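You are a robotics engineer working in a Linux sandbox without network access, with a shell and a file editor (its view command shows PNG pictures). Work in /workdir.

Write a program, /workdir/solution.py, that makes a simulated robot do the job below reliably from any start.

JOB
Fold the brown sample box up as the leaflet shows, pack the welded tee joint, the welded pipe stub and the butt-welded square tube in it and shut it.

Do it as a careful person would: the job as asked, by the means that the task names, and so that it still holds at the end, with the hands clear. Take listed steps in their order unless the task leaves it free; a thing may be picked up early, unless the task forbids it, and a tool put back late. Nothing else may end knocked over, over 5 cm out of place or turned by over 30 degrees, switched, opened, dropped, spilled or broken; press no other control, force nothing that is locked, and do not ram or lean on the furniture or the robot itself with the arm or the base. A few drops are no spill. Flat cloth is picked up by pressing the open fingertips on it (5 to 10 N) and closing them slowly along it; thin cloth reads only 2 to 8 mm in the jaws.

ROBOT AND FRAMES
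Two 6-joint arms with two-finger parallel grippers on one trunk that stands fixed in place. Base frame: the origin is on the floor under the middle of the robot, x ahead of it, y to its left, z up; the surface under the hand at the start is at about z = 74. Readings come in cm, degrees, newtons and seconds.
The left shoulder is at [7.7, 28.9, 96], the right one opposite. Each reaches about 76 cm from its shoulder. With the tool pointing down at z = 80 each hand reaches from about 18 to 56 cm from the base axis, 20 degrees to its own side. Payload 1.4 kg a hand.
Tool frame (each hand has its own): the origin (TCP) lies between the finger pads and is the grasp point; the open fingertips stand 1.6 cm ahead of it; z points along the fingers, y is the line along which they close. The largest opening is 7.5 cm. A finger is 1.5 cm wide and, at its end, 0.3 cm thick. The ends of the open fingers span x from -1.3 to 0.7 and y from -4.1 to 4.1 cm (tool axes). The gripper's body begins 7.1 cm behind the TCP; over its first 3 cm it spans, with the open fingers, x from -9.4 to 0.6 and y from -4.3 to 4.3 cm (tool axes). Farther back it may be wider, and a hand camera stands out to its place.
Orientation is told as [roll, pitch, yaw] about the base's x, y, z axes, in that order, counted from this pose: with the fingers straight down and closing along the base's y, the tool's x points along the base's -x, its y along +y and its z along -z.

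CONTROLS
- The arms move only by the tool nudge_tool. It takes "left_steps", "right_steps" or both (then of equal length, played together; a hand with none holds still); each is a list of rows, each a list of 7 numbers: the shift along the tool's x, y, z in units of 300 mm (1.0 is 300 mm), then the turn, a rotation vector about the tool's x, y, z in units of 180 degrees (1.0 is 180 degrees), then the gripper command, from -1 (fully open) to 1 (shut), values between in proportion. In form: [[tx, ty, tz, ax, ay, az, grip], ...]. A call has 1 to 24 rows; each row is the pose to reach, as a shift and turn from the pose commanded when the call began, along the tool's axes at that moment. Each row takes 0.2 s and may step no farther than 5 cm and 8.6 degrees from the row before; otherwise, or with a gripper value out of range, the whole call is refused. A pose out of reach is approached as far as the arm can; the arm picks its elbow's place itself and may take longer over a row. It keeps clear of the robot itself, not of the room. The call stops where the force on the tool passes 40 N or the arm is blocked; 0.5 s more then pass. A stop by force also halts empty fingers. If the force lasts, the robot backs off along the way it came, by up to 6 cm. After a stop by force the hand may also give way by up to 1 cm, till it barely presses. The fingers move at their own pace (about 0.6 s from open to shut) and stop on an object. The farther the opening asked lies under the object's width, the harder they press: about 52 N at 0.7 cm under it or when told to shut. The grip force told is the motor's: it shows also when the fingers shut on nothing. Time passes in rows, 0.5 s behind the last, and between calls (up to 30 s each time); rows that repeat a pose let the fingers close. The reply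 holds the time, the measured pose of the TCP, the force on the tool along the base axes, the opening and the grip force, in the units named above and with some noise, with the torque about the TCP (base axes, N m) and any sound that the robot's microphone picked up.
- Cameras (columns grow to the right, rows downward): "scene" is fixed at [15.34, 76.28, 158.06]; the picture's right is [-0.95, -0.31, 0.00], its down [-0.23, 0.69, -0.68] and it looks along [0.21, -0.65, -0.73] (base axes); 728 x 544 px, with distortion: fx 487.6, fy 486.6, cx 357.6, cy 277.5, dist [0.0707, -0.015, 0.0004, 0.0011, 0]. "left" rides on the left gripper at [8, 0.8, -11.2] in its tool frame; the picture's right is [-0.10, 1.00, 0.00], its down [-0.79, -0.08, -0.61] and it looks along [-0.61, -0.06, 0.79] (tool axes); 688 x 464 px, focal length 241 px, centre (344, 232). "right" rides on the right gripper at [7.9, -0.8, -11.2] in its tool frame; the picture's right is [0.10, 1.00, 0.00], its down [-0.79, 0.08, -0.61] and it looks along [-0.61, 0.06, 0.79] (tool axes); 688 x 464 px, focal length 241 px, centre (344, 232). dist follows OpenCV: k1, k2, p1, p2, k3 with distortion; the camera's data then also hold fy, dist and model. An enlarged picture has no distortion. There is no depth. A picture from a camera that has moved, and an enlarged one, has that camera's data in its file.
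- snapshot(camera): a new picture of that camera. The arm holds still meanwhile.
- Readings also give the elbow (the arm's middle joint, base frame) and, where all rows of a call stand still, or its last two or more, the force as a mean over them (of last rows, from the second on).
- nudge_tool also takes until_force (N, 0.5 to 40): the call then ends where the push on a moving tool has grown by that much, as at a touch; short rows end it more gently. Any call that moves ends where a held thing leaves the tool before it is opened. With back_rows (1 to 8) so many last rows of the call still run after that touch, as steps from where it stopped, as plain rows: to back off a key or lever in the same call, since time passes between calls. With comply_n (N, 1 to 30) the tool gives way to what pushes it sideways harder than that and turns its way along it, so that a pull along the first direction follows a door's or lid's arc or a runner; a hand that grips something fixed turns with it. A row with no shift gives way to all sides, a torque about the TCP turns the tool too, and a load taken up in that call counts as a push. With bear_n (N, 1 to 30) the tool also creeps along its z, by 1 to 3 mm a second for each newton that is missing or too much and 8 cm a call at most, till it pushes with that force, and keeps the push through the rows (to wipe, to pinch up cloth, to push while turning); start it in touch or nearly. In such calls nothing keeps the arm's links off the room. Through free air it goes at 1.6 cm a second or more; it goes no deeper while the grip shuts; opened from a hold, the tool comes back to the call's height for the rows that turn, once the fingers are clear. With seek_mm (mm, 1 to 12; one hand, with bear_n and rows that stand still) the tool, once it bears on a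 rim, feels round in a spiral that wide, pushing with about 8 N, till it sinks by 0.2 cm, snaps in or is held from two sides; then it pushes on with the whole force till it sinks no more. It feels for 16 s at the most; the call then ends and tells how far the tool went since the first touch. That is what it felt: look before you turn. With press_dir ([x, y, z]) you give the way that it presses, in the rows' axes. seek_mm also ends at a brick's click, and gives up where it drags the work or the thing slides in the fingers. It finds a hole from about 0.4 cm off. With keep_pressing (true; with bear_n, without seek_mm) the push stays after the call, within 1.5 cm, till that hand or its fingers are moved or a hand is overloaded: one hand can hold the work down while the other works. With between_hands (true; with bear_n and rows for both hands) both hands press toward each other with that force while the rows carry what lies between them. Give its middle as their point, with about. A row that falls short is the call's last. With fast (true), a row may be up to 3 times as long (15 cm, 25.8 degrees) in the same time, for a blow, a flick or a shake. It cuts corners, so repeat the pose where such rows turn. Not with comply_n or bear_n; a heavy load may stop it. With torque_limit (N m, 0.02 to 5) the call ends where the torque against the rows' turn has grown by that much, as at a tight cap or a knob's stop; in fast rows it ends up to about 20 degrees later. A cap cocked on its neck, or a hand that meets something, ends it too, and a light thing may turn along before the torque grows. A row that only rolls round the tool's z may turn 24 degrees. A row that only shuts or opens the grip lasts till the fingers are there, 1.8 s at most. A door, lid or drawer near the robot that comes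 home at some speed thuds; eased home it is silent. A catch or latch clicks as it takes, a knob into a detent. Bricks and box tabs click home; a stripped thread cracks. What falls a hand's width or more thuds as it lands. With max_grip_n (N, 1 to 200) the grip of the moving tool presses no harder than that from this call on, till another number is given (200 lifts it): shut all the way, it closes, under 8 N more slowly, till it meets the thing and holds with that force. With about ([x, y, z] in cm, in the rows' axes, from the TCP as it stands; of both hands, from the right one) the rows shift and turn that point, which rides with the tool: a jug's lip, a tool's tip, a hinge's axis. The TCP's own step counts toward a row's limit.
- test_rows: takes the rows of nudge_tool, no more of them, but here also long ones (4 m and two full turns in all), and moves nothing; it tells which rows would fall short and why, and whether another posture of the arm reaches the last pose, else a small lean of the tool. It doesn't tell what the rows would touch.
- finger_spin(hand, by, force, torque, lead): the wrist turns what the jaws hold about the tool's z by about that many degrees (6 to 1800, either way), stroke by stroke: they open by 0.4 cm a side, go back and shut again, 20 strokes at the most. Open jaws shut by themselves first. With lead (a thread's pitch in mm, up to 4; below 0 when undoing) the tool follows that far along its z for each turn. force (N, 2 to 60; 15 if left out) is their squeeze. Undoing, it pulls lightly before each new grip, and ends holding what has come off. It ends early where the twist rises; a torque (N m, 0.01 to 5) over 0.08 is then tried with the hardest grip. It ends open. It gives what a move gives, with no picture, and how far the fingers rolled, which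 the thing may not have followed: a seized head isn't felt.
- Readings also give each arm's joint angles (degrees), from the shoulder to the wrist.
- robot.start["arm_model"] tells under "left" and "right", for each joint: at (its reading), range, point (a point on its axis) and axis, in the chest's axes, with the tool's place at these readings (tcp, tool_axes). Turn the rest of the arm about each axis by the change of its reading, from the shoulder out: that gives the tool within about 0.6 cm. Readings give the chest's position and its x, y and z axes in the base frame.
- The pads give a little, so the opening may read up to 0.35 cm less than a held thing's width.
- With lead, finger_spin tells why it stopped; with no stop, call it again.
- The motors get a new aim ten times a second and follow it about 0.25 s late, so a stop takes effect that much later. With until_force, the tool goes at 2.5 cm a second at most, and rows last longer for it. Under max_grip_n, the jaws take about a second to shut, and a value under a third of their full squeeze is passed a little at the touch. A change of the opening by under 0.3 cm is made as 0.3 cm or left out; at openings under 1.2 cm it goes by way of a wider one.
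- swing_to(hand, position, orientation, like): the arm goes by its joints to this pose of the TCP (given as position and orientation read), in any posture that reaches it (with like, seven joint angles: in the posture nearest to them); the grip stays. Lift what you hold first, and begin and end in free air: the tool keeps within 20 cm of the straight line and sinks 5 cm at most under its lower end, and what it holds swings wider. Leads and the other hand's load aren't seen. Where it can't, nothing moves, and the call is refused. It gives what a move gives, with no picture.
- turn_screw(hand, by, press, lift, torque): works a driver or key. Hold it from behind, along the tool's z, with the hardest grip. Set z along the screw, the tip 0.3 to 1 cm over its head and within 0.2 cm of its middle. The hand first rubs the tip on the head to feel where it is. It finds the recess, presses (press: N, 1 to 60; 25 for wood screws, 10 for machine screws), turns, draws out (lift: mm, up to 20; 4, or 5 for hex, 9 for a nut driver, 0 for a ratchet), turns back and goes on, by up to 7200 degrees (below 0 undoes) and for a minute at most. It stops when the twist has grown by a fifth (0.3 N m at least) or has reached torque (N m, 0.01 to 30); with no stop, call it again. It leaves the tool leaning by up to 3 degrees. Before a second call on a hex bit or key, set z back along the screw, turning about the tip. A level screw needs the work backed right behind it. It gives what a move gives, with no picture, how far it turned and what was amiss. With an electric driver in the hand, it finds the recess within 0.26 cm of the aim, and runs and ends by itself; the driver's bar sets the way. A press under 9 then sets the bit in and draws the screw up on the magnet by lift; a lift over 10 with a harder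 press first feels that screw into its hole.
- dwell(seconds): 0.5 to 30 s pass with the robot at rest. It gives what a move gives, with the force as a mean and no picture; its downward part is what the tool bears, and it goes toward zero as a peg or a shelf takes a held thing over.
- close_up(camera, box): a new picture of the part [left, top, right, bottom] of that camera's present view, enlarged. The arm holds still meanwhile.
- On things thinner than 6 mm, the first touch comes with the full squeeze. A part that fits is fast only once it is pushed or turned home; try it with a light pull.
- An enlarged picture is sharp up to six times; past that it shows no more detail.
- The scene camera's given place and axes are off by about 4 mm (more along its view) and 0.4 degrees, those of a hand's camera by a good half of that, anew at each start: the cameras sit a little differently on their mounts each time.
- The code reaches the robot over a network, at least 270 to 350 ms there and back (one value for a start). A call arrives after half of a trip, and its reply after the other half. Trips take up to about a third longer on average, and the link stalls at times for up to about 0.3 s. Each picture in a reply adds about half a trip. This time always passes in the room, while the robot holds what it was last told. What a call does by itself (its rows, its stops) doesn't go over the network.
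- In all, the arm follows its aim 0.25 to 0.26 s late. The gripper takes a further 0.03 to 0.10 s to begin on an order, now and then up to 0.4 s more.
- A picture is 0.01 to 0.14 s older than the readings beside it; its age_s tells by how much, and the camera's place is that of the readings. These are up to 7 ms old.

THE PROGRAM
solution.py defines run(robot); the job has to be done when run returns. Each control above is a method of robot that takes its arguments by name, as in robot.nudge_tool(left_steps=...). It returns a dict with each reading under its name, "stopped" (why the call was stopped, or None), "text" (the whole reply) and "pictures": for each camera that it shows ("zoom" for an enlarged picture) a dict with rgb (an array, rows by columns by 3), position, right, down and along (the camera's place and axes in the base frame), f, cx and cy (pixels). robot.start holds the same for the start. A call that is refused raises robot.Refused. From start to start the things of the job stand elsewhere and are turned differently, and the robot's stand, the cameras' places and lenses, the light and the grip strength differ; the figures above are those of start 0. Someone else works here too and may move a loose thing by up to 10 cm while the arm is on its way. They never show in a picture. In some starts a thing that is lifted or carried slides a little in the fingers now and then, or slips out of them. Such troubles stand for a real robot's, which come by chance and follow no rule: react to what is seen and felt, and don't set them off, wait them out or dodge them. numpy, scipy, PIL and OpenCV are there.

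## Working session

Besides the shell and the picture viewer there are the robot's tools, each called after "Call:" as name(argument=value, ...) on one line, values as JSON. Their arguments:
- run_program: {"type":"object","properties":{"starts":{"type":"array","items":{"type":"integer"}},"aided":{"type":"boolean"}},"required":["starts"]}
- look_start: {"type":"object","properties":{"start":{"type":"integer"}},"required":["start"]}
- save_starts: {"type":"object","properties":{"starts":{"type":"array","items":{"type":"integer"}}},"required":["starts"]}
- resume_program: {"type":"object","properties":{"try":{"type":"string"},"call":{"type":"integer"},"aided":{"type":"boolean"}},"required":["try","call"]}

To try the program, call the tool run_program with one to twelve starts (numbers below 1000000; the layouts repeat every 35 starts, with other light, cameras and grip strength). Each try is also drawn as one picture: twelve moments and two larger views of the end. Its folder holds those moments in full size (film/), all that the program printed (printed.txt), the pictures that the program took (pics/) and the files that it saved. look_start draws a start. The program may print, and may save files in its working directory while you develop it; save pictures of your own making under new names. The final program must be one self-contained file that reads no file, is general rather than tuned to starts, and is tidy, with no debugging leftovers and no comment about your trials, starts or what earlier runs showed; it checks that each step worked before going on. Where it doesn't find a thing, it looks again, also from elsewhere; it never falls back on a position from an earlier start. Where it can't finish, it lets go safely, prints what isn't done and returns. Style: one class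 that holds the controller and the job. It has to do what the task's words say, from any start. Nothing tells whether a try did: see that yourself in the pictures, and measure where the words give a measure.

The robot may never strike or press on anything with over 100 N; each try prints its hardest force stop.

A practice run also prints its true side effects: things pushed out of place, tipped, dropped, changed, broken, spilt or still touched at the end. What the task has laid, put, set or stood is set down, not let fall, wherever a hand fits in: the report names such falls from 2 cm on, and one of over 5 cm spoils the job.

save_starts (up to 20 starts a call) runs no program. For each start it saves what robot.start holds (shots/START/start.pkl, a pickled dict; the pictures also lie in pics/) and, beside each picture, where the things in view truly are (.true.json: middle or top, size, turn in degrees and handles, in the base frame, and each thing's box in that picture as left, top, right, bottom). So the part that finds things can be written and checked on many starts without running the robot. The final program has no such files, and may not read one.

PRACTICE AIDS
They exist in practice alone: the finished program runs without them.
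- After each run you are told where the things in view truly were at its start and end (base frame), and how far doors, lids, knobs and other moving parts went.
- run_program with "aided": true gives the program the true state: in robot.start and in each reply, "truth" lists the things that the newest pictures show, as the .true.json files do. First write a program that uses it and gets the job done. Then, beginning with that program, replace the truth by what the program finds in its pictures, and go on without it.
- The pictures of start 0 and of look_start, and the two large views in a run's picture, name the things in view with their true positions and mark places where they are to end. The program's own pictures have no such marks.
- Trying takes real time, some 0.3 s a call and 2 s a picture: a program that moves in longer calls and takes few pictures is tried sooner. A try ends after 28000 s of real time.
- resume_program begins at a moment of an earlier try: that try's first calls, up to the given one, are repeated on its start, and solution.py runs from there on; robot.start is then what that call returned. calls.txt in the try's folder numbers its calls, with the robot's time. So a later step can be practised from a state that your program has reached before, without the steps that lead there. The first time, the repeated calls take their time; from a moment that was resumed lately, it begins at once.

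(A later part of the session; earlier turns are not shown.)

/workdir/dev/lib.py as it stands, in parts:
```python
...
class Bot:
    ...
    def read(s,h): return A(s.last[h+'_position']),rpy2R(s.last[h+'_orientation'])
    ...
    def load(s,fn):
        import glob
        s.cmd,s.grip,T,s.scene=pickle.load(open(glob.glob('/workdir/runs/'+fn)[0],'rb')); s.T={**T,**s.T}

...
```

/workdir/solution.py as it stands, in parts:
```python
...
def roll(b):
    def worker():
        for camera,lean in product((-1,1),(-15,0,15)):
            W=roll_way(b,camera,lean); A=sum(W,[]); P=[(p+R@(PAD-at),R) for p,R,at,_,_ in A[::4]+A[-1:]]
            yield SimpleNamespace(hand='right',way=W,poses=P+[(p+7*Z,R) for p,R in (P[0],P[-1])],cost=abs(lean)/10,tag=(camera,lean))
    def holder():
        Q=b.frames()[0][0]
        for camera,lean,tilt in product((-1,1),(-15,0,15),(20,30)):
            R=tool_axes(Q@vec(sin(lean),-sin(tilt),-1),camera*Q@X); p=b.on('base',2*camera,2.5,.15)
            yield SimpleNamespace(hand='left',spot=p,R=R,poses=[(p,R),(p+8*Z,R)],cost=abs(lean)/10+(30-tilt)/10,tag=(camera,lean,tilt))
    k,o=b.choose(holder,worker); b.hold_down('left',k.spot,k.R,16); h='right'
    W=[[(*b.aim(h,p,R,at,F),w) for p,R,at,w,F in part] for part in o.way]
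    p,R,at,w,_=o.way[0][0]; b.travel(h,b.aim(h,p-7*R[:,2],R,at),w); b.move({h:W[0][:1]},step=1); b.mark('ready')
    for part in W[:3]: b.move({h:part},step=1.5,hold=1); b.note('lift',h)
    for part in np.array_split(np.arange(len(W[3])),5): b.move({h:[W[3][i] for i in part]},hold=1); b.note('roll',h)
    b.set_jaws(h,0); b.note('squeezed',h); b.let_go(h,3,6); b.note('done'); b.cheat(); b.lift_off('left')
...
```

```bash
cd /workdir; cat src/e_fold.py src/f_plan.py dev/harness.py dev/dry.py dev/build.py dev/ov.py
```

```text
    # ------------------------------------------------------------------ folding one flap

    def flap(self, name, u, v, length, camera):
        """A flap seen from the place (u, v) on its crease; the camera looks from side `camera`."""
        parent, _, (du, dv), _ = PANELS[name]
        turns, shifts = self.frames()
        R, t = turns[NAMES.index(parent)], shifts[NAMES.index(parent)]
        out, up = R @ vec(du, dv, 0), R[:, 2]
        back = camera * np.cross(out, up)

        def way(angle):
            return out * cos(angle) + up * sin(angle)

        def axes(angle, lean=0):
            return tool_axes(-way(angle) * cos(lean) - back * sin(lean), back)

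        def pad(width):
            """End of the outer pad (width > 0) or the inner one (width < 0)."""
            return TIP + Y * np.sign(axes(90)[:, 1] @ out) * width / 2 - .3 * X

        return SimpleNamespace(name=name, hinge=R @ vec(u, v, 0) + t, length=length, out=out,
                               up=up, back=back, way=way, axes=axes, pad=pad)

    def touch_down(self, hand, point, R, at, push, load_at=None):
        """Come down gently on a surface and bear on it."""
        self.move({hand: [self.aim(hand, point - .4 * Z, R, at)]}, step=.5, hold=1)
        load_at = at if load_at is None else load_at
        landed = self.point(hand, load_at)
        self.move({hand: [self.aim(hand, landed, R, load_at, -push * Z)]}, step=1, hold=1)

    def break_crease(self, hand, flap, angle, inset, roll=34, push=22):
        """Bend a low flap up: one finger bears down behind the crease, the other lifts the edge."""
        R, reach = flap.axes(86.5), flap.length * cos(angle)
        width = min(OPEN, reach + .6 + inset)
        start = flap.hinge + flap.out * (reach + .6) - CARD / 2 * Z
        self.move({hand: [(*self.aim(hand, start + (2 + angle / 10) * Z, R, flap.pad(width)), width)]})
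        goal = self.aim(hand, start + 1.3 * Z, R, flap.pad(width))
        self.move({hand: [goal]}, step=1.5, hold=1)
        self.settle(hand, goal)
        self.touch_down(hand, start, R, flap.pad(width), push, flap.pad(-width * .6))
        pivot, force = self.point(hand, flap.pad(-width)), -Z * push - 5 * flap.out
        self.move({hand: [(*self.aim(hand, pivot + .2 * w * flap.out, R, flap.pad(-.6 * w), force), w)
                          for w in (width, reach - .1)]}, hold=5, max_grip_n=12.5)
        width = self.width(hand)
        self.note('closed', hand, self.point(hand, flap.pad(width)) - flap.hinge)
        pivot = self.point(hand, flap.pad(-width))
        way = [(*self.aim(hand, pivot, flap.axes(90 + a), flap.pad(-width + a / 130),
                          force * np.interp(a, [14, 40], [1, .7])), reach - .5)
               for a in np.r_[-3, np.linspace(-3, roll, 11)]]
        self.move({hand: way}, turn=4, hold=1)
        self.note('rolled', hand)
        pivot, width = self.point(hand, flap.pad(-self.width(hand))), min(OPEN, width + 1)
        self.move({hand: [(*self.aim(hand, pivot, flap.axes(90 + roll / 2), flap.pad(-width), -2 * Z), width),
                          self.aim(hand, pivot + 4 * Z, flap.axes(90), flap.pad(-width))]}, max_grip_n=200)

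    def grab(self, hand, flap, angle, tilt=4, lean=0, push=8):
        """Take a half-raised flap between the pads, standing it up along the fingers."""
        R = flap.axes(90 - tilt, lean)
        along, across = flap.way(90 - tilt), flap.way(-tilt)

        def edge(a):
            return flap.hinge + flap.length * flap.way(a) + CARD / 2 * flap.way(a - 90)

        lap = min(2.6, (edge(angle)[2] - TABLE - .3 * sin(tilt)) / cos(tilt))
        start = edge(angle) - lap * along
        contact = min(CARD + lap * np.tan(np.radians(max(0, 90 - tilt - angle))), flap.length + .2)
        width = min(OPEN, contact + 1.6)
        outside = .7 * (flap.out if lap < 2.6 else across)
        goal = self.aim(hand, start + outside + 3.5 * along, R, flap.pad(width))
        self.move({hand: [(*goal, width)]}, hold=1)
        self.move({hand: [self.aim(hand, start + outside, R, flap.pad(width), -3 * Z * (lap < 2.6))]},
                  step=.7, hold=1)
        self.note('landed', hand, self.point(hand, flap.pad(width)) - start)
        way = []
        for w in np.r_[steps(width, contact, .5), steps(contact, .6, .35), 0]:
            a = max(angle, 90 - tilt - atan2(max(w - CARD, 0), lap))
            force = -Z * push * np.interp(90 - tilt - a, [35, 65], [.2, 1])
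            pad = edge(a) - lap * along - across * w
            way.append((*self.aim(hand, pad, R, flap.pad(-w), force), w))
        self.move({hand: way}, hold=3, max_grip_n=200)
        self.note('grabbed', hand, lap)
        return lap

    def swing(self, hand, flap, lap, angles, lean=0):
        """Turn a flap that is held `lap` deep about its crease."""
        self.move({hand: [self.aim(hand, flap.hinge + (flap.length - lap) * flap.way(a),
                                   flap.axes(a, lean), flap.pad(0), -1.5 * Z) for a in angles]},
                  turn=5, hold=1)
        self.note('swung', hand)

    def let_go(self, hand, width=3., back=5.):
        self.set_jaws(hand, width, hold=2)
        p, R = self.tool(hand)
        self.move({hand: [self.aim(hand, p - back * R[:, 2], R, 0 * TIP)]})

    # ------------------------------------------------------------------ holding the work down

    def hold_down(self, hand, spot, R, push=10):
        """Bear on the card with shut fingers, and stay there."""
        at = TIP + X * (.3 if R[2, 0] < 0 else -.9)
        self.travel(hand, self.aim(hand, spot + 2 * Z, R, at), 0)
        self.touch_down(hand, spot, R, at, push)

    def lift_off(self, hand, up=6):
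        p, R = self.tool(hand)
        self.move({hand: [self.aim(hand, p, R, 0 * TIP), self.aim(hand, p + up * Z, R, 0 * TIP)]}, step=2)

    # ------------------------------------------------------------------ pinching and turning

    def bent(self, angles):
        """The state with some creases at other angles."""
        state = self.state.copy()
        state[[CREASE[name] for name in angles]] = list(angles.values())
        return state

    @staticmethod
    def grip(name, uv, out, camera, lean=0):
        """A pinch on a panel at uv, from direction `out`, given in the blank's own axes."""
        out = vec(*out, 0)
        back = camera * np.cross(out, Z)
        return NAMES.index(name), vec(*uv, 0), tool_axes(-out * cos(lean) - back * sin(lean), back)

    def gripped(self, grip, state=None):
        """Place of the fingertips and tool axes for a pinch."""
        panel, spot, axes = grip
        turns, shifts = self.frames(state)
        return turns[panel] @ spot + shifts[panel], turns[panel] @ axes

    def pinch(self, hand, grip, state, width=4.):
        """Come down over a standing panel and shut the fingers, bringing it to `state`."""
        here, there, R = self.gripped(grip)[0], *self.gripped(grip, state)
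        self.travel(hand, self.aim(hand, here - 4.5 * R[:, 2], R, PAD), width)
        self.move({hand: [self.aim(hand, here, R, PAD)]}, step=1.5, hold=1)
        self.move({hand: [(*self.aim(hand, here + (there - here) * t, R, PAD), width * (1 - t))
                          for t in steps(0, 1, .2)]}, hold=3)
        self.note('pinched', hand)

    def carry(self, hand, grip, states, push=1.5):
        """Take the box through these states by a pinched panel, bearing down on the bench."""
        self.move({hand: [self.aim(hand, *self.gripped(grip, state), PAD, -push * Z)
                          for state in states]}, turn=6, hold=1)
        self.note('carried', hand)

    # ------------------------------------------------------------------ choosing how and where

    def displaced(self, places, points, axes=None):
        """Points (and tool axes) that ride with the box, if it stood at each of `places`."""
        x, y, yaw = self.state[BOX]
        turns = Rotation.from_euler('z', places[:, 2:] - yaw, degrees=True).as_matrix()
        points = (points - vec(x, y, 0)) @ np.swapaxes(turns, 1, 2) + places[:, None] * [1, 1, 0]
        return points if axes is None else (points, turns[:, None] @ axes)

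    def free_places(self):
        """Places (x, y, yaw) to which the box can be slid without meeting anything."""
        here = self.state[BOX]
        places = np.stack(np.meshgrid(np.arange(30, 51, 1.5), np.arange(-2, 29, 3),
                                      np.arange(-28, 36, 7)), -1).reshape(-1, 3)
        places[:, 2] = here[2] + wrap(places[:, 2] - here[2])
        rim = self.placed(self.frames(), self.edges[::3], 200 * Z)[0]

        def room(places):
            points = self.displaced(places, rim)
            rooms = [self.clearance(points).min(1), points[..., 0].mean(1) - self.bench_edge - 4]
            rooms += [np.linalg.norm(points[..., :2] - part.centre, axis=-1).min(1) - part.radius
                      for part in self.parts]
            return np.array(rooms)

        needed = np.minimum(room(here[None]) - .2, 1.5)
        free = [(room(here + (places - here) * t) >= needed).all(0) for t in (.25, .5, .75, 1)]
        return places[np.all(free, 0)]

    def rate(self, option, places):
        """Score of a way of doing a step, for each place of the box."""
        points, axes = (np.array(part) for part in zip(*option.poses))
        ease = self.ease(option.hand, *self.displaced(places, points, axes)).min(1)
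        return np.interp(ease, [-200, 8, 16], [-200, 8, 9]) - option.cost

    def choose(self, *roles, slide=True):
        """For each role, the best of the ways it lists; the box is slid to where all go well."""
        for _ in range(3 if slide else 0):
            here = self.state[BOX]
            places = np.vstack([here, self.free_places()])
            effort = np.linalg.norm((places - here) * [1, 1, .3], axis=1)
            scores = np.min([np.max([self.rate(option, places) for option in role()], 0)
                             for role in roles], 0)
            best = np.argmax(scores - 3 * (effort > 0) - .15 * effort)
            self.note('choose', None, scores[0], scores[best], places[best])
            if best == 0:
                break
            self.slide_box(places[best])
        chosen = [max(role(), key=lambda option: self.rate(option, self.state[BOX][None])[0])
                  for role in roles]
        for option in chosen: self.note('chose', None, option.hand, str(option.tag), self.rate(option, self.state[BOX][None])[0])
        for hand in set(HANDS) - {chosen[0].hand}:
            self.park(hand)
        return chosen

    def slide_box(self, goal):
        """Pinch a raised side and slide the box to the place `goal`."""
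        options = []
        for name, su in (('left side', -1), ('right side', 1)):
            if self.angle(name) < 45:
                continue
            for hand, v, camera, lean, angle in product(HANDS, (-3, 0, 3), (-1, 1), (-20, 0, 20), (75, 86)):
                grip = self.grip(name, (su * 13.3, v), (su, 0), camera, lean)
                state = self.bent({name: max(angle, self.angle(name) + 6)})
                point, R = self.gripped(grip, state)
                options.append(SimpleNamespace(hand=hand, grip=grip, state=state,
                                               poses=[(point, R), (point + 6 * Z, R)],
                                               cost=abs(lean) / 20 + abs(v) / 10))
        here = self.state[BOX]
        for share in (1, .6, .3):
            places = here + np.linspace(0, share, 12)[:, None] * (goal - here)
            best = max(options, key=lambda option: self.rate(option, places).min())
            if self.rate(best, places).min() > 1:
                break
        self.park(OTHER[best.hand])
        self.pinch(best.hand, best.grip, best.state)
        states = np.tile(best.state, (len(places), 1))
        states[:, BOX] = places
        self.carry(best.hand, best.grip, states, push=0)
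        self.let_go(best.hand, 4.5)
        self.expect(BOX, [.8, .8, 2], places[-1])
        self.look(best.hand)

import sys,pickle,os,time,json; sys.path.insert(0,'/workdir/dev')
import runpy; runpy.run_path('/workdir/dev/build.py')
from job import *
import job
np.set_printoptions(precision=2,suppress=True,linewidth=200)
SHORT={n:''.join(w[0] for w in n.split()).upper() for n in NAMES}
DRY=bool(os.environ.get('DRY'))
class Dev(BoxPacker):
    def __init__(s,robot,resume=None):
        s.n=0; s.T={}; s.k=0; s.log=[]
        if resume:
            run,name=resume; s.__dict__.update(pickle.load(open(f'/workdir/runs/{run}/mark_{name}.pkl','rb'))); s.robot=robot; s.log=[]
            if DRY: robot.resume(s)
        else: super().__init__(robot)
        s.take(robot.start)
    def take(s,r):
        for t in r.get('truth') or []: s.T[t['name'].replace('brown sample box ','')]=t
    def mark(s,name):
        print('MARK',name,'call',s.n,'t',s.reply['t'])
        pickle.dump({k:v for k,v in s.__dict__.items() if k not in('robot','log')},open(f'mark_{name}.pkl','wb'))
    def call(s,name,**k):
        s.n+=1; r=super().call(name,**k); s.take(r)
        if r.get('stopped'): print('STOPPED',s.n,r['stopped'][:70])
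        for l in r.get('text','').split('\n'):
            if l and not l.startswith(('t:','left_','right_','chest','left joints','right joints','taken','stop')) and 'its own' not in l: print('NOTE',s.n,l[:200])
        return r
    def move(s,ways,step=3.,turn=7.,hold=0,**k):
        P={h:s.rows(h,w,step,turn) for h,w in ways.items()}; n=max(map(len,P.values()))
        cur={h:(P[h]+P[h][-1:]*n)[:n] if h in P else [(*s.command[h],s.jaws[h])]*n for h in HANDS}
        B={h:[s.body(h,*x) for x in cur[h][::2]+cur[h][-1:]] for h in HANDS}
        g=min(s.gap(a,b) for a,b in zip(*B.values())); m=min(s.freedom(h,p,R) for h in P for p,R,_ in P[h])
        pl=min((np.linalg.norm(np.maximum(0,np.maximum(vec(-15,-43,86)-b[:-9,:3],b[:-9,:3]-vec(15,43,92))),axis=1)-b[:-9,3]).min() for h in P for b in B[h])
        if g<.5 or m<1 or pl<1: print(f'WARN call {s.n+1} gap {g:.1f} joint {m:.0f} plat {pl:.1f}')
        return super().move(ways,step,turn,hold,**k)
    def truth(s):
        b=s.T.get('brown sample box')
        if not b: return ''
        return ' '.join(f"{SHORT[n]}={s.T[n]['now']:.0f}" for n in NAMES[1:] if n in s.T and abs(s.T[n]['now'])>=1.5)+f" |{b['centre'][0]},{b['centre'][1]},{b['yaw']:.0f}"+(f" tilt {b['tilt']} z{b['centre'][2]}" if b['tilt'] else '')
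    def est(s): return ' '.join(f"{SHORT[n]}={s.angle(n):.0f}" for n in NAMES[1:] if abs(s.angle(n))>=1.5)+' |%.1f,%.1f,%.1f'%tuple(s.state[BOX])
    def note(s,tag,hand=None,*more):
        if DRY and not tag.startswith('cho'): return
        o=f"w{s.width(hand):.2f} g{s.reply[hand+'_gripper_force']:.0f} F{np.round(s.reply[hand+'_force']).astype(int)}" if hand else ''
        print(f'[{s.n}] {tag}',o,*[np.round(m,2) if not isinstance(m,str) else m for m in more],*(() if tag.startswith('cho') else ('T:',s.truth())))
    def overlay(s,view,tag=''):
        cam=s.camera(view); im=view['rgb'].copy(); e,px,_,_,on=s.visible_edges(cam,s.frames(),s.edges)
        for p,o in zip(px,on): cv2.circle(im,(int(p[0]),int(p[1])),1,(255,0,0) if o else (0,255,0),-1)
        cv2.putText(im,f'{s.n} {tag}',(4,18),0,.6,(255,255,0),2); cv2.imwrite(f'ov_{s.n:03d}.png',im[...,::-1])
    def snapshot(s,name):
        v=super().snapshot(name)
        if not DRY: pickle.dump(({k:x for k,x in v.items() if k not in('light','tone')},s.state,s.covariance,s.mount,s.T,s.reply|{'pictures':0}),open(f'view_{s.n:03d}.pkl','wb'))
        return v
    def absorb(s,view):
        if DRY and s.n: return True
        st,cv,m,a=s.fit(view,s.state,s.covariance); ok=super().absorb(view)
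        if not ok: print(f"[{s.n}] REJECT {view['name']} {m} {a:.3f}")
        keep=s.state; s.state=st; s.overlay(view,f'{m} {a:.3f}'); s.state=keep; return ok
    def cheat(s,box=True,spread=2.):
        "take angles (and a rough box pose) from the truth"
        if DRY: return
        for n in NAMES[1:]:
            if n in s.T: s.expect(CREASE[n],spread if abs(s.T[n]['now'])>1 else .3,s.T[n]['now'])
        b=s.T['brown sample box']
        if box: s.expect(BOX,[.4,.4,1],np.r_[b['centre'][:2],b['yaw']]+s.gauge)
    def look(s,hand=None): s.cheat()
    def room27(s):
        s.scene0={k:v for k,v in Mock(27).start['pictures']['scene'].items() if k!='rgb'}
        s.leaflet,s.bench_edge,s.bench_end=(60.5,-.07,-4),21,-45; s.parts=[SimpleNamespace(centre=vec(*c),radius=4) for c in((27,-19),(38,-20),(48,-16))]
    def begin(s):
        V=[s.view(c,s.robot.start['pictures'][c]) for c in ('scene','left','right')]
        for v in V[1:]: s.find_fingertips(v)
        s.find_blank(V); b=s.T['brown sample box']; s.gauge=(s.state[BOX]-np.r_[b['centre'][:2],b['yaw']])*[1,1,0]
    def zoom(s,p,half):
        cam=s.camera({**s.scene0,'name':'scene'}); x,y=s.project(cam,p); w=half*cam['f']/np.linalg.norm(p-cam['eye'])
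        return s.call('close_up',camera='scene',box=[int(max(0,x-w*1.34)),int(max(0,y-w)),int(min(728,x+w*1.34)),int(min(544,y+w))])
class Mock:
    class Refused(Exception): pass
    def __init__(s,n):
        s.start=pickle.load(open(f'/workdir/shots/{n%35}/start.pkl','rb')); T={}
        for c in ['scene','left','right']:
            for t in json.load(open(f'/workdir/shots/{n%35}/pics/000_{c}.true.json'))['things']: T[t['name']]=t
        s.start['truth']=list(T.values()); s.r=dict(s.start); s.r['text']=''
        s.c={h:(np.array(s.start[h+'_position']),Rotation.from_euler('xyz',s.start[h+'_orientation'],degrees=True).as_matrix()@DOWN) for h in HANDS}
    def resume(s,b):
        s.c=dict(b.command); s.start=dict(s.start,truth=[]); s.r={**b.reply,'truth':[],'text':'','stopped':None,'pictures':s.r['pictures']}
    def nudge_tool(s,**k):
        for h in HANDS:
            if h+'_steps' in k:
                r=np.array(k[h+'_steps'][-1]); p,R=s.c[h]; s.c[h]=(p+R@r[:3]*30,R@rot(r[3:6]*180)); s.r[h+'_gripper_width']=max(.25,3.75*(1-r[6]))
                s.r[h+'_position']=list(s.c[h][0]); s.r[h+'_orientation']=list(Rotation.from_matrix(s.c[h][1]@DOWN).as_euler('xyz',degrees=True))
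        return dict(s.r)
    def snapshot(s,camera): return dict(s.r)
    def close_up(s,camera,box): return {**s.r,'pictures':{'zoom':s.r['pictures'][camera]}}
    def dwell(s,seconds): return dict(s.r)
import os,sys,runpy; os.environ['DRY']='1'; sys.path.insert(0,'/workdir/dev')
import harness
os.makedirs('/tmp/dry',exist_ok=True); os.chdir('/tmp/dry')
runpy.run_path('/workdir/solution.py')['run'](harness.Mock(int(sys.argv[1])))
"""concatenate src/*.py -> dev/job.py"""
import glob
open('/workdir/dev/job.py','w').write(''.join(open(f).read() for f in sorted(glob.glob('/workdir/src/*.py'))))
"""python3 dev/ov.py RUN [calls...]: montage of overlays (or plain pics for names like 035_zoom)"""
import sys,glob,cv2,numpy as np
d=glob.glob(f'/workdir/runs/{int(sys.argv[1]):03d}_*')[0]
fs=[]
for a in sys.argv[2:]: fs+=glob.glob(f'{d}/ov_{int(a):03d}.png') if a.isdigit() else sorted(glob.glob(f'{d}/pics/*{a}*.png')+glob.glob(f'{d}/film/*{a}*.png'))
fs=fs or sorted(glob.glob(d+'/ov_*.png'))
n=len(fs); c=1 if n==1 else 2 if n<=4 else 3 if n<=9 else 4; w=688 if n<=4 else 520 if n<=9 else 420; h=w*464//688
ims=[cv2.resize(cv2.imread(f),(w,h),interpolation=cv2.INTER_AREA) for f in fs]
while len(ims)%c: ims.append(ims[0]*0)
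cv2.imwrite('/workdir/pics/m.png',np.vstack([np.hstack(ims[i:i+c]) for i in range(0,len(ims),c)])); print([f.split('/')[-1] for f in fs])
```

```bash
cd /workdir; cat runs/032_start27/solution.py; echo ------; cat runs/039_start27/solution.py; echo ------; cat runs/043_start27/solution.py; ls runs/043_start27 runs/043_start27/film
```

```text
import sys; sys.path.insert(0,'/workdir/dev')
from harness import *
def slide(b,h,goal):
    "carry the held blank to pose goal"
    x,y,yaw=b.state[BOX]; p,R=b.tool(h); o=vec(x,y,0); W=[]
    for t in np.linspace(0,1,12)[1:]:
        Q=rot(Z,(goal[2]-yaw)*t); W.append(b.aim(h,o+(vec(*goal[:2],0)-o)*t+Q@(p-o),Q@R,0*TIP))
    b.move({h:W},hold=1); b.state[BOX]=goal
def side(b,h,name,v,tilt,top,lean,goal=None):
    su=-1 if 'left' in name else 1; F=lambda:b.flap(name,su*10.15,v,5.3,-su)
    f=F(); b.travel(h,b.aim(h,f.hinge+f.out*2+5*Z,f.axes(90)),OPEN); b.absorb(b.snapshot(h))
    b.break_crease(h,F()); b.expect(CREASE[name],5,14); b.cheat(); b.absorb(b.snapshot(h)); b.note('est',None,b.est()); b.mark(name[0]+'1')
    f=F(); lap=b.grab(h,f,tilt,0); b.swing(h,f,lap,steps(90-tilt,top,8),lean); b.swing(h,f,lap,steps(top,85,8),lean)
    if goal: b.cheat(); slide(b,h,goal)
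    b.let_go(h); b.cheat(); b.note('done'); b.mark(name[0]+'2')
def run(robot):
    b=Dev(robot,('030_start27','l1')); h='left'
    f=b.flap('left side',-10.15,3,5.3,1); lap=b.grab(h,f,4,0); b.swing(h,f,lap,steps(86,123,8)); b.swing(h,f,lap,steps(123,85,8))
    b.cheat(); slide(b,h,(37,12,15)); b.let_go(h); b.cheat(); b.note('done'); b.mark('l2')
    side(b,'left','right side',5,4,150,0)
------
import sys; sys.path.insert(0,'/workdir/dev')
from harness import *
def ear(b,name):
    side,(u,v),_,_=PANELS[name]; su,sv=np.sign(u),np.sign(v)
    def options():
        for hand,camera,stand in product(HANDS,(-1,1),(80,88)):
            g=b.grip(name,(su*(15.3-1.7),sv*12.3),(su,0),camera)
            P=[b.gripped(g,b.bent({side:stand,name:a})) for a in (0,40,80,120,155)]
            yield SimpleNamespace(hand=hand,grip=g,stand=stand,poses=P+[(p+6*Z,R) for p,R in P[:3:2]],cost=0,tag=(camera,stand))
    o=b.choose(options); h,g=o.hand,o.grip
    S=lambda a:b.bent({side:o.stand,name:a})
    b.pinch(h,g,S(b.angle(name)))
    b.carry(h,g,[S(a) for a in steps(0,70,10)],5); b.carry(h,g,[S(a) for a in steps(70,155,10)],5); b.carry(h,g,[S(a) for a in steps(155,90,10)],3)
    b.let_go(h,2.5,4); b.note('done'); b.cheat()
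def run(robot):
    b=Dev(robot,('036_start27','slid')); b.room27()
    b.lift_off('right')
    ear(b,'right back ear'); b.mark('back')
    ear(b,'right front ear'); b.mark('ears')
------
import sys; sys.path.insert(0,'/workdir/dev')
from harness import *
def front(b,phi,psi): return b.bent({'front wall':phi,'wall top':psi/2,'inner wall':psi/2})
def through(*pts,size=8):
    return [a+(c-a)*t for a,c in zip(np.array(pts,float),np.array(pts[1:],float)) for t in steps(0,1,size/abs(c-a).max())]
def precurl(b):
    way=[(0,86),(0,140),(10,95),(50,70),(92,55),(55,72)]
    def options():
        for hand,camera,lean in product(HANDS,(-1,1),(-15,0,15)):
            f=b.flap('inner wall',0,-14.64,5.16,camera); u=3*f.back@b.frames()[0][0][:,0]; f=b.flap('inner wall',u,-14.64,5.16,camera)
            g=b.grip('inner wall',(u,-18.6),(0,-1),camera,lean)
            P=[(f.hinge+3*f.out+z*Z,f.axes(a)) for a,z in((86,0),(86,8),(124,2))]+[b.gripped(g,front(b,*w)) for w in way]
            yield SimpleNamespace(hand=hand,grip=g,u=u,camera=camera,lean=lean,poses=P,cost=abs(lean)/10,tag=(camera,lean))
    o=b.choose(options); h=o.hand
    f=b.flap('inner wall',o.u,-14.64,5.16,o.camera); b.travel(h,b.aim(h,f.hinge+f.out*2+7*Z,f.axes(90)),OPEN)
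    for a in (0,13): b.break_crease(h,f,a,.35); b.note('broken')
    b.cheat(); b.mark('broken')
    if not DRY and b.angle('wall top')+b.angle('inner wall')<7: raise SystemExit
    f=b.flap('inner wall',o.u,-14.64,5.16,o.camera); e=b.on('inner wall',o.u,-19.8)-f.hinge
    lap=b.grab(h,f,atan2(e[2],e@f.out),4,o.lean); g=b.grip('inner wall',(o.u,-19.8+lap),(0,-1),o.camera,o.lean)
    for a,c in zip(way,way[1:]): b.carry(h,g,[front(b,*w) for w in through(a,c)],5)
    b.let_go(h,3.5,3); b.note('done'); b.cheat()
def roll_way(b,camera,lean,u=0):
    f=b.flap('front wall',u,-8.65,5.3,camera); phi,psi=b.angle('front wall'),b.angle('wall top')+b.angle('inner wall'); W=[]
    keys=[(phi,psi-22,65,2.5,0),(phi,psi,65,2,0),(65,110,68,1,3),(86,108,72,0,5),(91,135,84,0,5),(91,180,92,0,2),(91,180,92,-1,2)]
    for phi,psi,a,gap,push in [keys[0]]+through(*keys):
        turns,shifts=b.frames(front(b,phi,psi)); i,j=NAMES.index('inner wall'),NAMES.index('wall top')
        I=turns[i]@vec(u,-18.4,-.15)+shifts[i]; T=turns[j]@vec(u,-13.96,-.15)+shifts[j]
        width=np.clip((T-I)@f.way(a-90)+gap,0,OPEN)
        if psi<135: width=max(width,np.interp(psi,[110,135],[4.5,0]))
        W.append((I,f.axes(a,lean),f.pad(-width),width,-push*Z))
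    return W
def roll(b):
    def options():
        for hand,camera,lean in product(HANDS,(-1,1),(-15,0,15)):
            W=roll_way(b,camera,lean); P=[(p+R@(PAD-at),R) for p,R,at,_,_ in W[::4]]
            yield SimpleNamespace(hand=hand,way=W,poses=P+[(P[0][0]+4*Z,P[0][1])],cost=abs(lean)/10,tag=(camera,lean))
    o=b.choose(options); h=o.hand; W=[(*b.aim(h,p,R,at,F),w) for p,R,at,w,F in o.way]
    b.travel(h,W[0][:2],W[0][2])
    for part in np.array_split(np.arange(1,len(W)),6): b.move({h:[W[i] for i in part]},hold=1); b.note('roll',h)
    b.set_jaws(h,0); b.note('squeezed',h); b.let_go(h,3,6); b.note('done'); b.cheat()
def run(robot):
    b=Dev(robot,('039_start27','ears')); b.room27()
    precurl(b)
    if DRY: b.state=front(b,52,75)
    b.mark('curled')
    if b.angle('front wall')<30: return
    roll(b); b.mark('front')
runs/043_start27:
calls.txt
film
film.png
mark_broken.pkl
mark_curled.pkl
printed.txt
solution.py

runs/043_start27/film:
00_316s.png
01_316s.png
02_335s.png
03_335s.png
04_335s.png
05_354s.png
06_354s.png
07_373s.png
08_373s.png
09_373s.png
10_385s.png
11_385s.png
```

View /workdir/runs/043_start27/film.png

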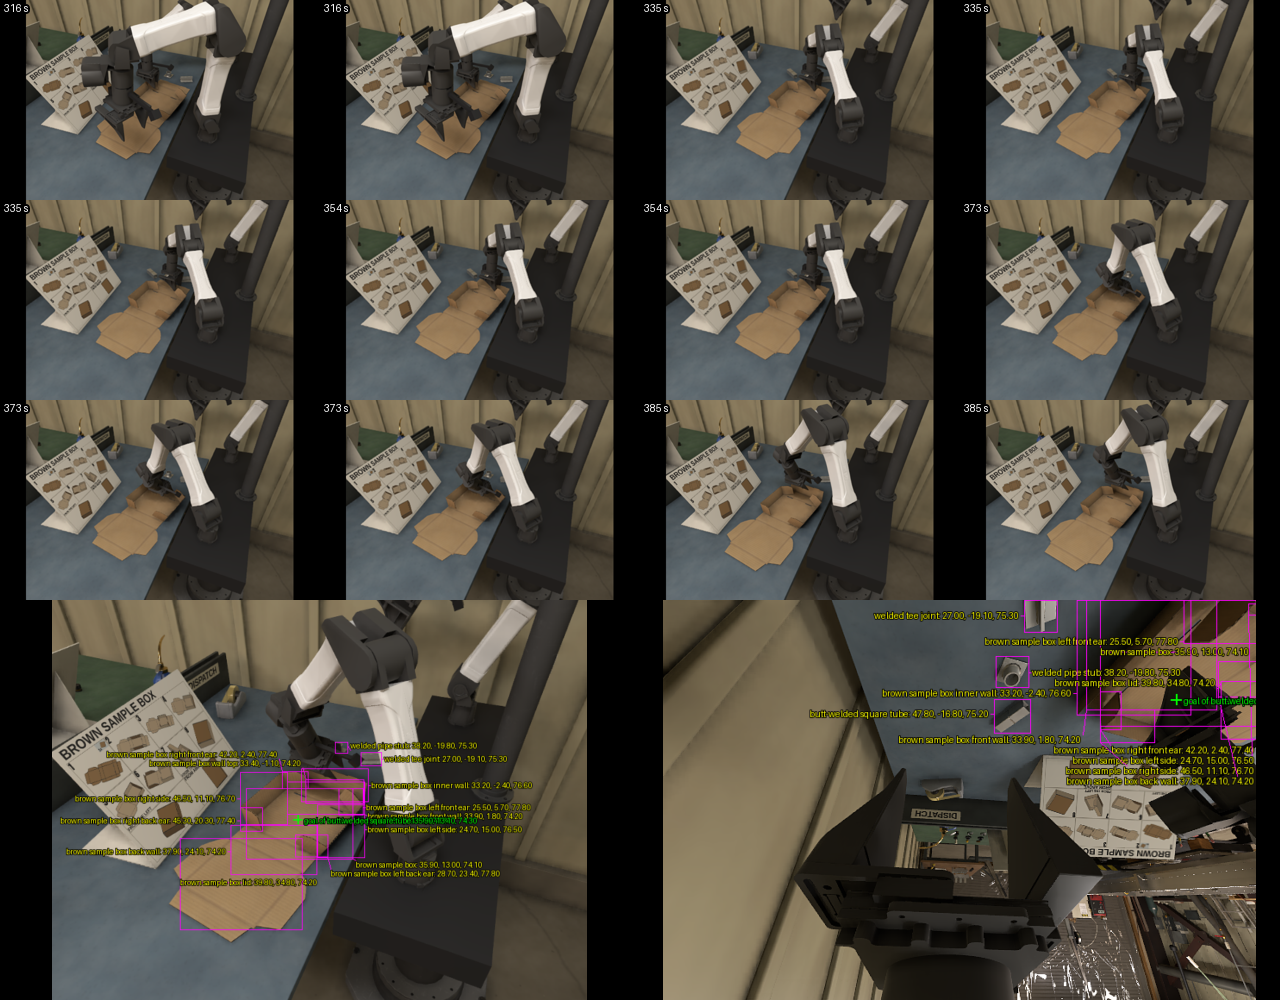

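```bash
cd /workdir; ls start0/pics; cat runs/043_start27/printed.txt | tail -30; python3 -c "
import json
for t in json.load(open('shots/27/pics/000_scene.true.json'))['things']: print(t)" | cut -c1-420
```

```text
000_left.json
000_left.png
000_right.json
000_right.png
000_scene.json
000_scene.png
[116] choose  6.97 6.97 [34.64  7.46 -9.  ]
[116] chose  left (1, 0) 6.97
[124] closed w5.57 g14 F[ 0 -5 22] [-0.5  -4.87 -0.05] T: LS=61 LFE=77 LBE=76 RS=77 RFE=79 RBE=80 |35.1,7.0,-9
[125] rolled w5.21 g13 F[-1 -5 16] T: WT=13 IW=27 LS=61 LFE=77 LBE=76 RS=77 RFE=73 RBE=80 |35.2,7.1,-10
[126] broken  T: IW=8 LS=61 LFE=77 LBE=76 RS=77 RFE=71 RBE=80 |35.3,7.4,-10
[132] closed w5.19 g14 F[ 0 -4 22] [-0.48 -4.49 -0.02] T: IW=8 LS=61 LFE=77 LBE=76 RS=77 RFE=71 RBE=80 |35.3,7.4,-10
[133] rolled w4.75 g8 F[ 0 -5 16] T: WT=8 IW=38 LS=61 LFE=77 LBE=76 RS=77 RFE=70 RBE=80 |35.3,7.5,-10
[134] broken  T: IW=15 LS=61 LFE=77 LBE=76 RS=77 RFE=69 RBE=80 |35.3,7.7,-10
MARK broken call 134 t 360.8
[136] landed w5.72 g0 F[ 3 -4  5] [-0.22 -0.58  0.43] T: IW=15 LS=61 LFE=77 LBE=76 RS=77 RFE=69 RBE=80 |35.3,7.7,-10
[137] grabbed w0.34 g14 F[ 2 -3  4] 1.29 T: WT=13 IW=67 LS=61 LFE=77 LBE=76 RS=77 RFE=69 RBE=80 |35.6,7.9,-11
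[138] carried w0.29 g10 F[ 0 -1  5] T: WT=10 IW=129 LS=61 LFE=77 LBE=76 RS=77 RFE=71 RBE=80 |35.6,8.2,-11
[139] carried w0.29 g10 F[-5  4  3] T: WT=6 IW=98 LS=61 LFE=77 LBE=76 RS=77 RFE=71 RBE=80 |35.5,9.0,-10
[140] carried w0.29 g10 F[ 4 -2 -2] T: FW=5 WT=6 IW=100 BW=3 LS=61 LFE=77 LBE=76 RS=77 RFE=71 RBE=80 |35.7,11.7,-10 tilt 4 z74.9
[141] carried w0.29 g10 F[0 0 0] T: FW=7 WT=8 IW=120 BW=4 L=2 LS=61 LFE=77 LBE=76 RS=77 RFE=71 RBE=80 |36.4,15.2,-9 tilt 6 z75.2
[142] carried w0.29 g10 F[-5  4  1] T: FW=6 WT=7 IW=104 BW=3 L=2 LS=61 LFE=77 LBE=76 RS=77 RFE=71 RBE=80 |35.9,12.4,-10 tilt 5 z75.0
[144] done  T: WT=2 IW=67 LS=61 LFE=77 LBE=76 RS=77 RFE=71 RBE=80 |35.9,13.0,-10
MARK curled call 144 t 385.1
{'name': 'brown sample box', 'centre': [42.6, 14.8, 74.1], 'size': [20.3, 17.3, 0.3], 'yaw': 8.0, 'tilt': 0, 'foot_top_z': [74.0, 74.3], 'box': [229, 259, 366, 340]}
{'name': 'welded tee joint', 'centre': [27.0, -19.1, 75.3], 'size': [7.0, 4.4, 2.7], 'yaw': 24.0, 'tilt': 0, 'foot_top_z': [74.0, 76.7], 'box': [418, 207, 454, 225]}
{'name': 'brown sample box inside', 'top': [42.5, 15.0, 74.3], 'size': [17.6, 13.6], 'yaw': 8.0}
{'name': 'welded pipe stub', 'centre': [38.2, -19.8, 75.3], 'size': [4.6, 4.6, 2.7], 'yaw': 172.0, 'tilt': 0, 'foot_top_z': [74.0, 76.7], 'box': [375, 193, 402, 214]}
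{'name': 'butt-welded square tube', 'centre': [48.7, -13.4, 75.2], 'size': [8.0, 2.5, 2.5], 'yaw': 116.0, 'tilt': 0, 'foot_top_z': [74.0, 76.5], 'box': [327, 192, 340, 222]}
{'name': 'brown sample box inner wall', 'centre': [44.8, -2.3, 74.1], 'handles': [[45.1, -4.1, 74.1]], 'moves': 'turns', 'axis': [-0.99, -0.13, 0.0], 'pivot': [44.5, 0.3, 74.1], 'now': -0.0, 'shut_open': [90.0, 0.0], 'box': [278, 228, 377, 257]}
{'name': 'brown sample box left front ear', 'centre': [31.4, 2.0, 74.1], 'handles': [[32.7, -0.1, 74.1]], 'moves': 'turns', 'axis': [-0.99, -0.13, 0.0], 'pivot': [30.9, 4.9, 74.1], 'now': -0.0, 'shut_open': [90.0, 0.0], 'box': [368, 258, 396, 281]}
{'name': 'brown sample box wall top', 'centre': [44.4, 0.7, 74.1], 'moves': 'turns', 'axis': [-0.99, -0.13, 0.0], 'pivot': [44.4, 1.0, 74.1], 'now': -0.0, 'shut_open': [90.0, 0.0], 'box': [278, 242, 372, 259]}
{'name': 'brown sample box left side', 'centre': [29.9, 13.2, 74.1], 'moves': 'turns', 'axis': [-0.13, 0.99, 0.0], 'pivot': [32.5, 13.5, 74.1], 'now': 0.0, 'shut_open': [90.0, 0.0], 'box': [341, 277, 393, 344]}
{'name': 'brown sample box front wall', 'centre': [44.1, 3.6, 74.1], 'moves': 'turns', 'axis': [-0.99, -0.13, 0.0], 'pivot': [43.7, 6.3, 74.1], 'now': -0.0, 'shut_open': [90.0, 0.0], 'box': [266, 244, 374, 276]}
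{'name': 'brown sample box left back ear', 'centre': [28.4, 24.3, 74.1], 'handles': [[29.1, 26.7, 74.1]], 'moves': 'turns', 'axis': [0.99, 0.13, 0.0], 'pivot': [28.7, 21.4, 74.1], 'now': 0.0, 'shut_open': [90.0, 0.0], 'box': [333, 338, 371, 370]}
{'name': 'brown sample box back wall', 'centre': [41.1, 26.1, 74.1], 'moves': 'turns', 'axis': [0.99, 0.13, 0.0], 'pivot': [41.4, 23.4, 74.1], 'now': -0.0, 'shut_open': [90.0, 0.0], 'box': [215, 318, 341, 363]}
{'name': 'brown sample box right front ear', 'centre': [56.7, 5.4, 74.1], 'handles': [[56.6, 3.1, 74.1]], 'moves': 'turns', 'axis': [-0.99, -0.13, 0.0], 'pivot': [56.4, 8.3, 74.1], 'now': -0.0, 'shut_open': [90.0, 0.0], 'box': [242, 240, 275, 260]}
{'name': 'brown sample box left lid wing', 'centre': [27.9, 35.6, 74.1], 'handles': [[26.2, 36.6, 74.1]], 'moves': 'turns', 'axis': [-0.13, 0.99, 0.0], 'pivot': [30.0, 35.5, 74.1], 'now': 0.0, 'shut_open': [90.0, 0.0], 'box': [297, 365, 347, 445]}
{'name': 'brown sample box right side', 'centre': [55.3, 16.5, 74.1], 'moves': 'turns', 'axis': [0.13, -0.99, 0.0], 'pivot': [52.6, 16.2, 74.1], 'now': 0.0, 'shut_open': [90.0, 0.0], 'box': [202, 256, 265, 317]}
{'name': 'brown sample box lid', 'centre': [39.6, 36.8, 74.1], 'moves': 'turns', 'axis': [0.99, 0.13, 0.0], 'pivot': [40.7, 28.7, 74.1], 'now': 0.0, 'shut_open': [90.0, 0.0], 'box': [167, 340, 329, 450]}
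```

```bash
cd /workdir; python3 - <<'E'
s=open('solution.py').read()
s=s.replace("poses=P+[(p+7*Z,R) for p,R in (P[0],P[-1])]","poses=P+[(p+7*Z,R) for p,R in (P[0],P[-1])]+[(P[0][0]-4*P[0][1][:,2]+z*Z,P[0][1]) for z in (0,5)]")
s=s.replace("b.aim(h,p-7*R[:,2],R,at),w)","b.aim(h,p-4*R[:,2],R,at),w)")
open('solution.py','w').write(s)
E
python3 dev/dry.py 27
```

```text
[144] choose  4.27 8.82 [33.  7. -7.]
[150] choose  8.82 8.82 [33.  7. -7.]
[150] chose  left (-1, 0, 30) 9.0
[150] chose  right (1, 0) 8.82
MARK ready call 155 t 385.1
MARK front call 167 t 385.1
```

Call:
resume_program(try="043_start27", call=144, aided=true)

```text
start 27: the program ran to its end; ended at 442 s after 23 calls; force stops 0; side effects: sample box front is still touched; sample box roll is still touched; sample box inner is still touched; picture: runs/044_start27/film.png
truly, at the start (base frame, cm): brown sample box middle [42.6, 14.8, 74.1], turned 8.0 degrees; welded tee joint middle [27.0, -19.1, 75.3], turned 24.0 degrees; brown sample box inside top [42.5, 15.0, 74.3], turned 8.0 degrees; welded pipe stub middle [38.2, -19.8, 75.3], turned 172.0 degrees; butt-welded square tube middle [48.7, -13.4, 75.2], turned 116.0 degrees; brown sample box inner wall middle [44.8, -2.3, 74.1], turned to -0.0 degrees (shut 90.0, open 0.0); brown sample box left front ear middle [31.4, 2.0, 74.1], turned to -0.0 degrees (shut 90.0, open 0.0); brown sample box wall top middle [44.4, 0.7, 74.1], turned to -0.0 degrees (shut 90.0, open 0.0); brown sample box left side middle [29.9, 13.2, 74.1], turned to 0.0 degrees (shut 90.0, open 0.0); brown sample box front wall middle [44.1, 3.6, 74.1], turned to -0.0 degrees (shut 90.0, open 0.0); brown sample box left back ear middle [28.4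, 24.3, 74.1], turned to 0.0 degrees (shut 90.0, open 0.0); brown sample box back wall middle [41.1, 26.1, 74.1], turned to -0.0 degrees (shut 90.0, open 0.0); brown sample box right front ear middle [56.7, 5.4, 74.1], turned to -0.0 degrees (shut 90.0, open 0.0); brown sample box left lid wing middle [27.9, 35.6, 74.1], turned to 0.0 degrees (shut 90.0, open 0.0); brown sample box right side middle [55.3, 16.5, 74.1], turned to 0.0 degrees (shut 90.0, open 0.0); brown sample box lid middle [39.6, 36.8, 74.1], turned to 0.0 degrees (shut 90.0, open 0.0)
truly, at the end (base frame, cm): brown sample box middle [33.6, 7.0, 76.7], turned -7.0 degrees; welded tee joint middle [27.0, -19.1, 75.3], turned 24.0 degrees; brown sample box inside top [33.6, 7.2, 76.8], turned -7.0 degrees; welded pipe stub middle [38.2, -19.8, 75.3], turned 172.0 degrees; butt-welded square tube middle [47.8, -16.8, 75.2], turned 145.0 degrees; brown sample box inner wall middle [32.9, 1.4, 84.1], turned to 99.0 degrees (shut 90.0, open 0.0); brown sample box wall top middle [32.6, -1.2, 84.2], turned to -1.4 degrees (shut 90.0, open 0.0); brown sample box front wall middle [32.5, -1.3, 81.2], turned to 79.7 degrees (shut 90.0, open 0.0); brown sample box right front ear middle [40.4, -1.5, 81.6], turned to 87.0 degrees (shut 90.0, open 0.0); brown sample box left front ear middle [24.3, 2.2, 81.3], turned to 122.5 degrees (shut 90.0, open 0.0); brown sample box left back ear middle [26.5, 17.5, 78.0], turned to 75.5 degrees (shut 90.0, open 0.0); brown sample box left side middle [22.8, 8.9, 79.1], turned to 72.6 degrees (shut 90.0, open 0.0); brown sample box back wall middle [34.9, 18.1, 74.6], turned to 6.9 degrees (shut 90.0, open 0.0); brown sample box right back ear middle [42.5, 15.3, 77.9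], turned to 80.1 degrees (shut 90.0, open 0.0); brown sample box right side middle [44.2, 6.3, 79.3], turned to 78.7 degrees (shut 90.0, open 0.0); brown sample box lid middle [36.2, 28.8, 74.3], turned to 4.8 degrees (shut 90.0, open 0.0)
truly, parts that move: brown sample box inner wall turns from 90 (shut) to 0 (open) degrees: -0 at the start, -0 to 129.1 on the way, 99 at the end; brown sample box left front ear turns from 90 (shut) to 0 (open) degrees: -0 at the start, -0 to 146.6 on the way, 122.5 at the end; brown sample box wall top turns from 90 (shut) to 0 (open) degrees: -0 at the start, -10.9 to 12.9 on the way, -1.4 at the end; brown sample box left side turns from 90 (shut) to 0 (open) degrees: 0 at the start, 0 to 83.4 on the way, 72.6 at the end; brown sample box front wall turns from 90 (shut) to 0 (open) degrees: -0 at the start, -0.2 to 93 on the way, 79.7 at the end; brown sample box left back ear turns from 90 (shut) to 0 (open) degrees: 0 at the start, 0 to 75.9 on the way, 75.5 at the end; brown sample box back wall turns from 90 (shut) to 0 (open) degrees: -0 at the start, -0.3 to 9.6 on the way, 6.9 at the end; brown sample box right front ear turns from 90 (shut) to 0 (open) degrees: -0 at the start, -0 to 109.3 on the way, 87 at the end
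[144] choose  4.27 8.82 [33.  7. -7.]
[147] pinched w0.21 g52 F[3 0 0] T: WT=2 IW=67 LS=61 LFE=77 LBE=76 RS=86 RFE=71 RBE=80 |35.9,13.0,-10
[148] carried w0.21 g52 F[-2  1  0] T: WT=2 IW=67 LS=61 LFE=77 LBE=76 RS=86 RFE=71 RBE=80 |33.6,6.9,-7 tilt 1 z74.3
[150] choose  8.75 8.75 [33.14  7.26 -7.  ]
[150] chose  left (-1, 0, 30) 9.0
[150] chose  right (1, 0) 8.75
MARK ready call 155 t 415.6
[156] lift w7.50 g1 F[-1 -5 -1] T: FW=26 WT=2 IW=67 LS=61 LFE=77 LBE=76 RS=77 RFE=71 RBE=80 |33.6,6.9,-7
[157] lift w7.49 g0 F[ 0 -2  3] T: FW=10 WT=2 IW=67 LS=61 LFE=77 LBE=76 RS=77 RFE=71 RBE=80 |33.6,6.9,-7
[158] lift w7.50 g0 F[-3 -7 -1] T: FW=72 IW=66 LS=61 LFE=81 LBE=76 RS=77 RFE=84 RBE=80 |33.6,6.9,-7
[159] roll w5.24 g48 F[-2 -5  4] T: FW=79 WT=-11 IW=103 LS=67 LFE=113 LBE=76 RS=77 RFE=86 RBE=80 |33.6,7.0,-7
[160] roll w5.19 g45 F[-2 -4  6] T: FW=93 WT=-11 IW=103 LS=78 LFE=140 LBE=76 RS=80 RFE=107 RBE=80 |33.6,7.0,-7
[161] roll w5.15 g43 F[ 1 -1  9] T: FW=93 WT=-6 IW=100 LS=80 LFE=143 LBE=76 RS=80 RFE=108 RBE=80 |33.6,7.0,-7
[162] roll w5.13 g42 F[ 2  2 12] T: FW=93 WT=-6 IW=100 LS=81 LFE=144 LBE=76 RS=81 RFE=108 RBE=80 |33.6,7.0,-7
[163] roll w5.15 g43 F[-5 -6 13] T: FW=93 WT=-2 IW=97 LS=83 LFE=146 LBE=76 RS=81 RFE=109 RBE=80 |33.6,7.0,-7
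[164] squeezed w5.15 g43 F[ 0  0 13] T: FW=93 WT=-2 IW=97 LS=83 LFE=146 LBE=76 RS=81 RFE=109 RBE=80 |33.6,7.0,-7
[166] done  T: FW=83 IW=99 BW=10 LS=75 LFE=128 LBE=76 RS=79 RFE=88 RBE=80 |33.7,7.1,-7 tilt 10 z75.6
MARK front call 167 t 441.3
```

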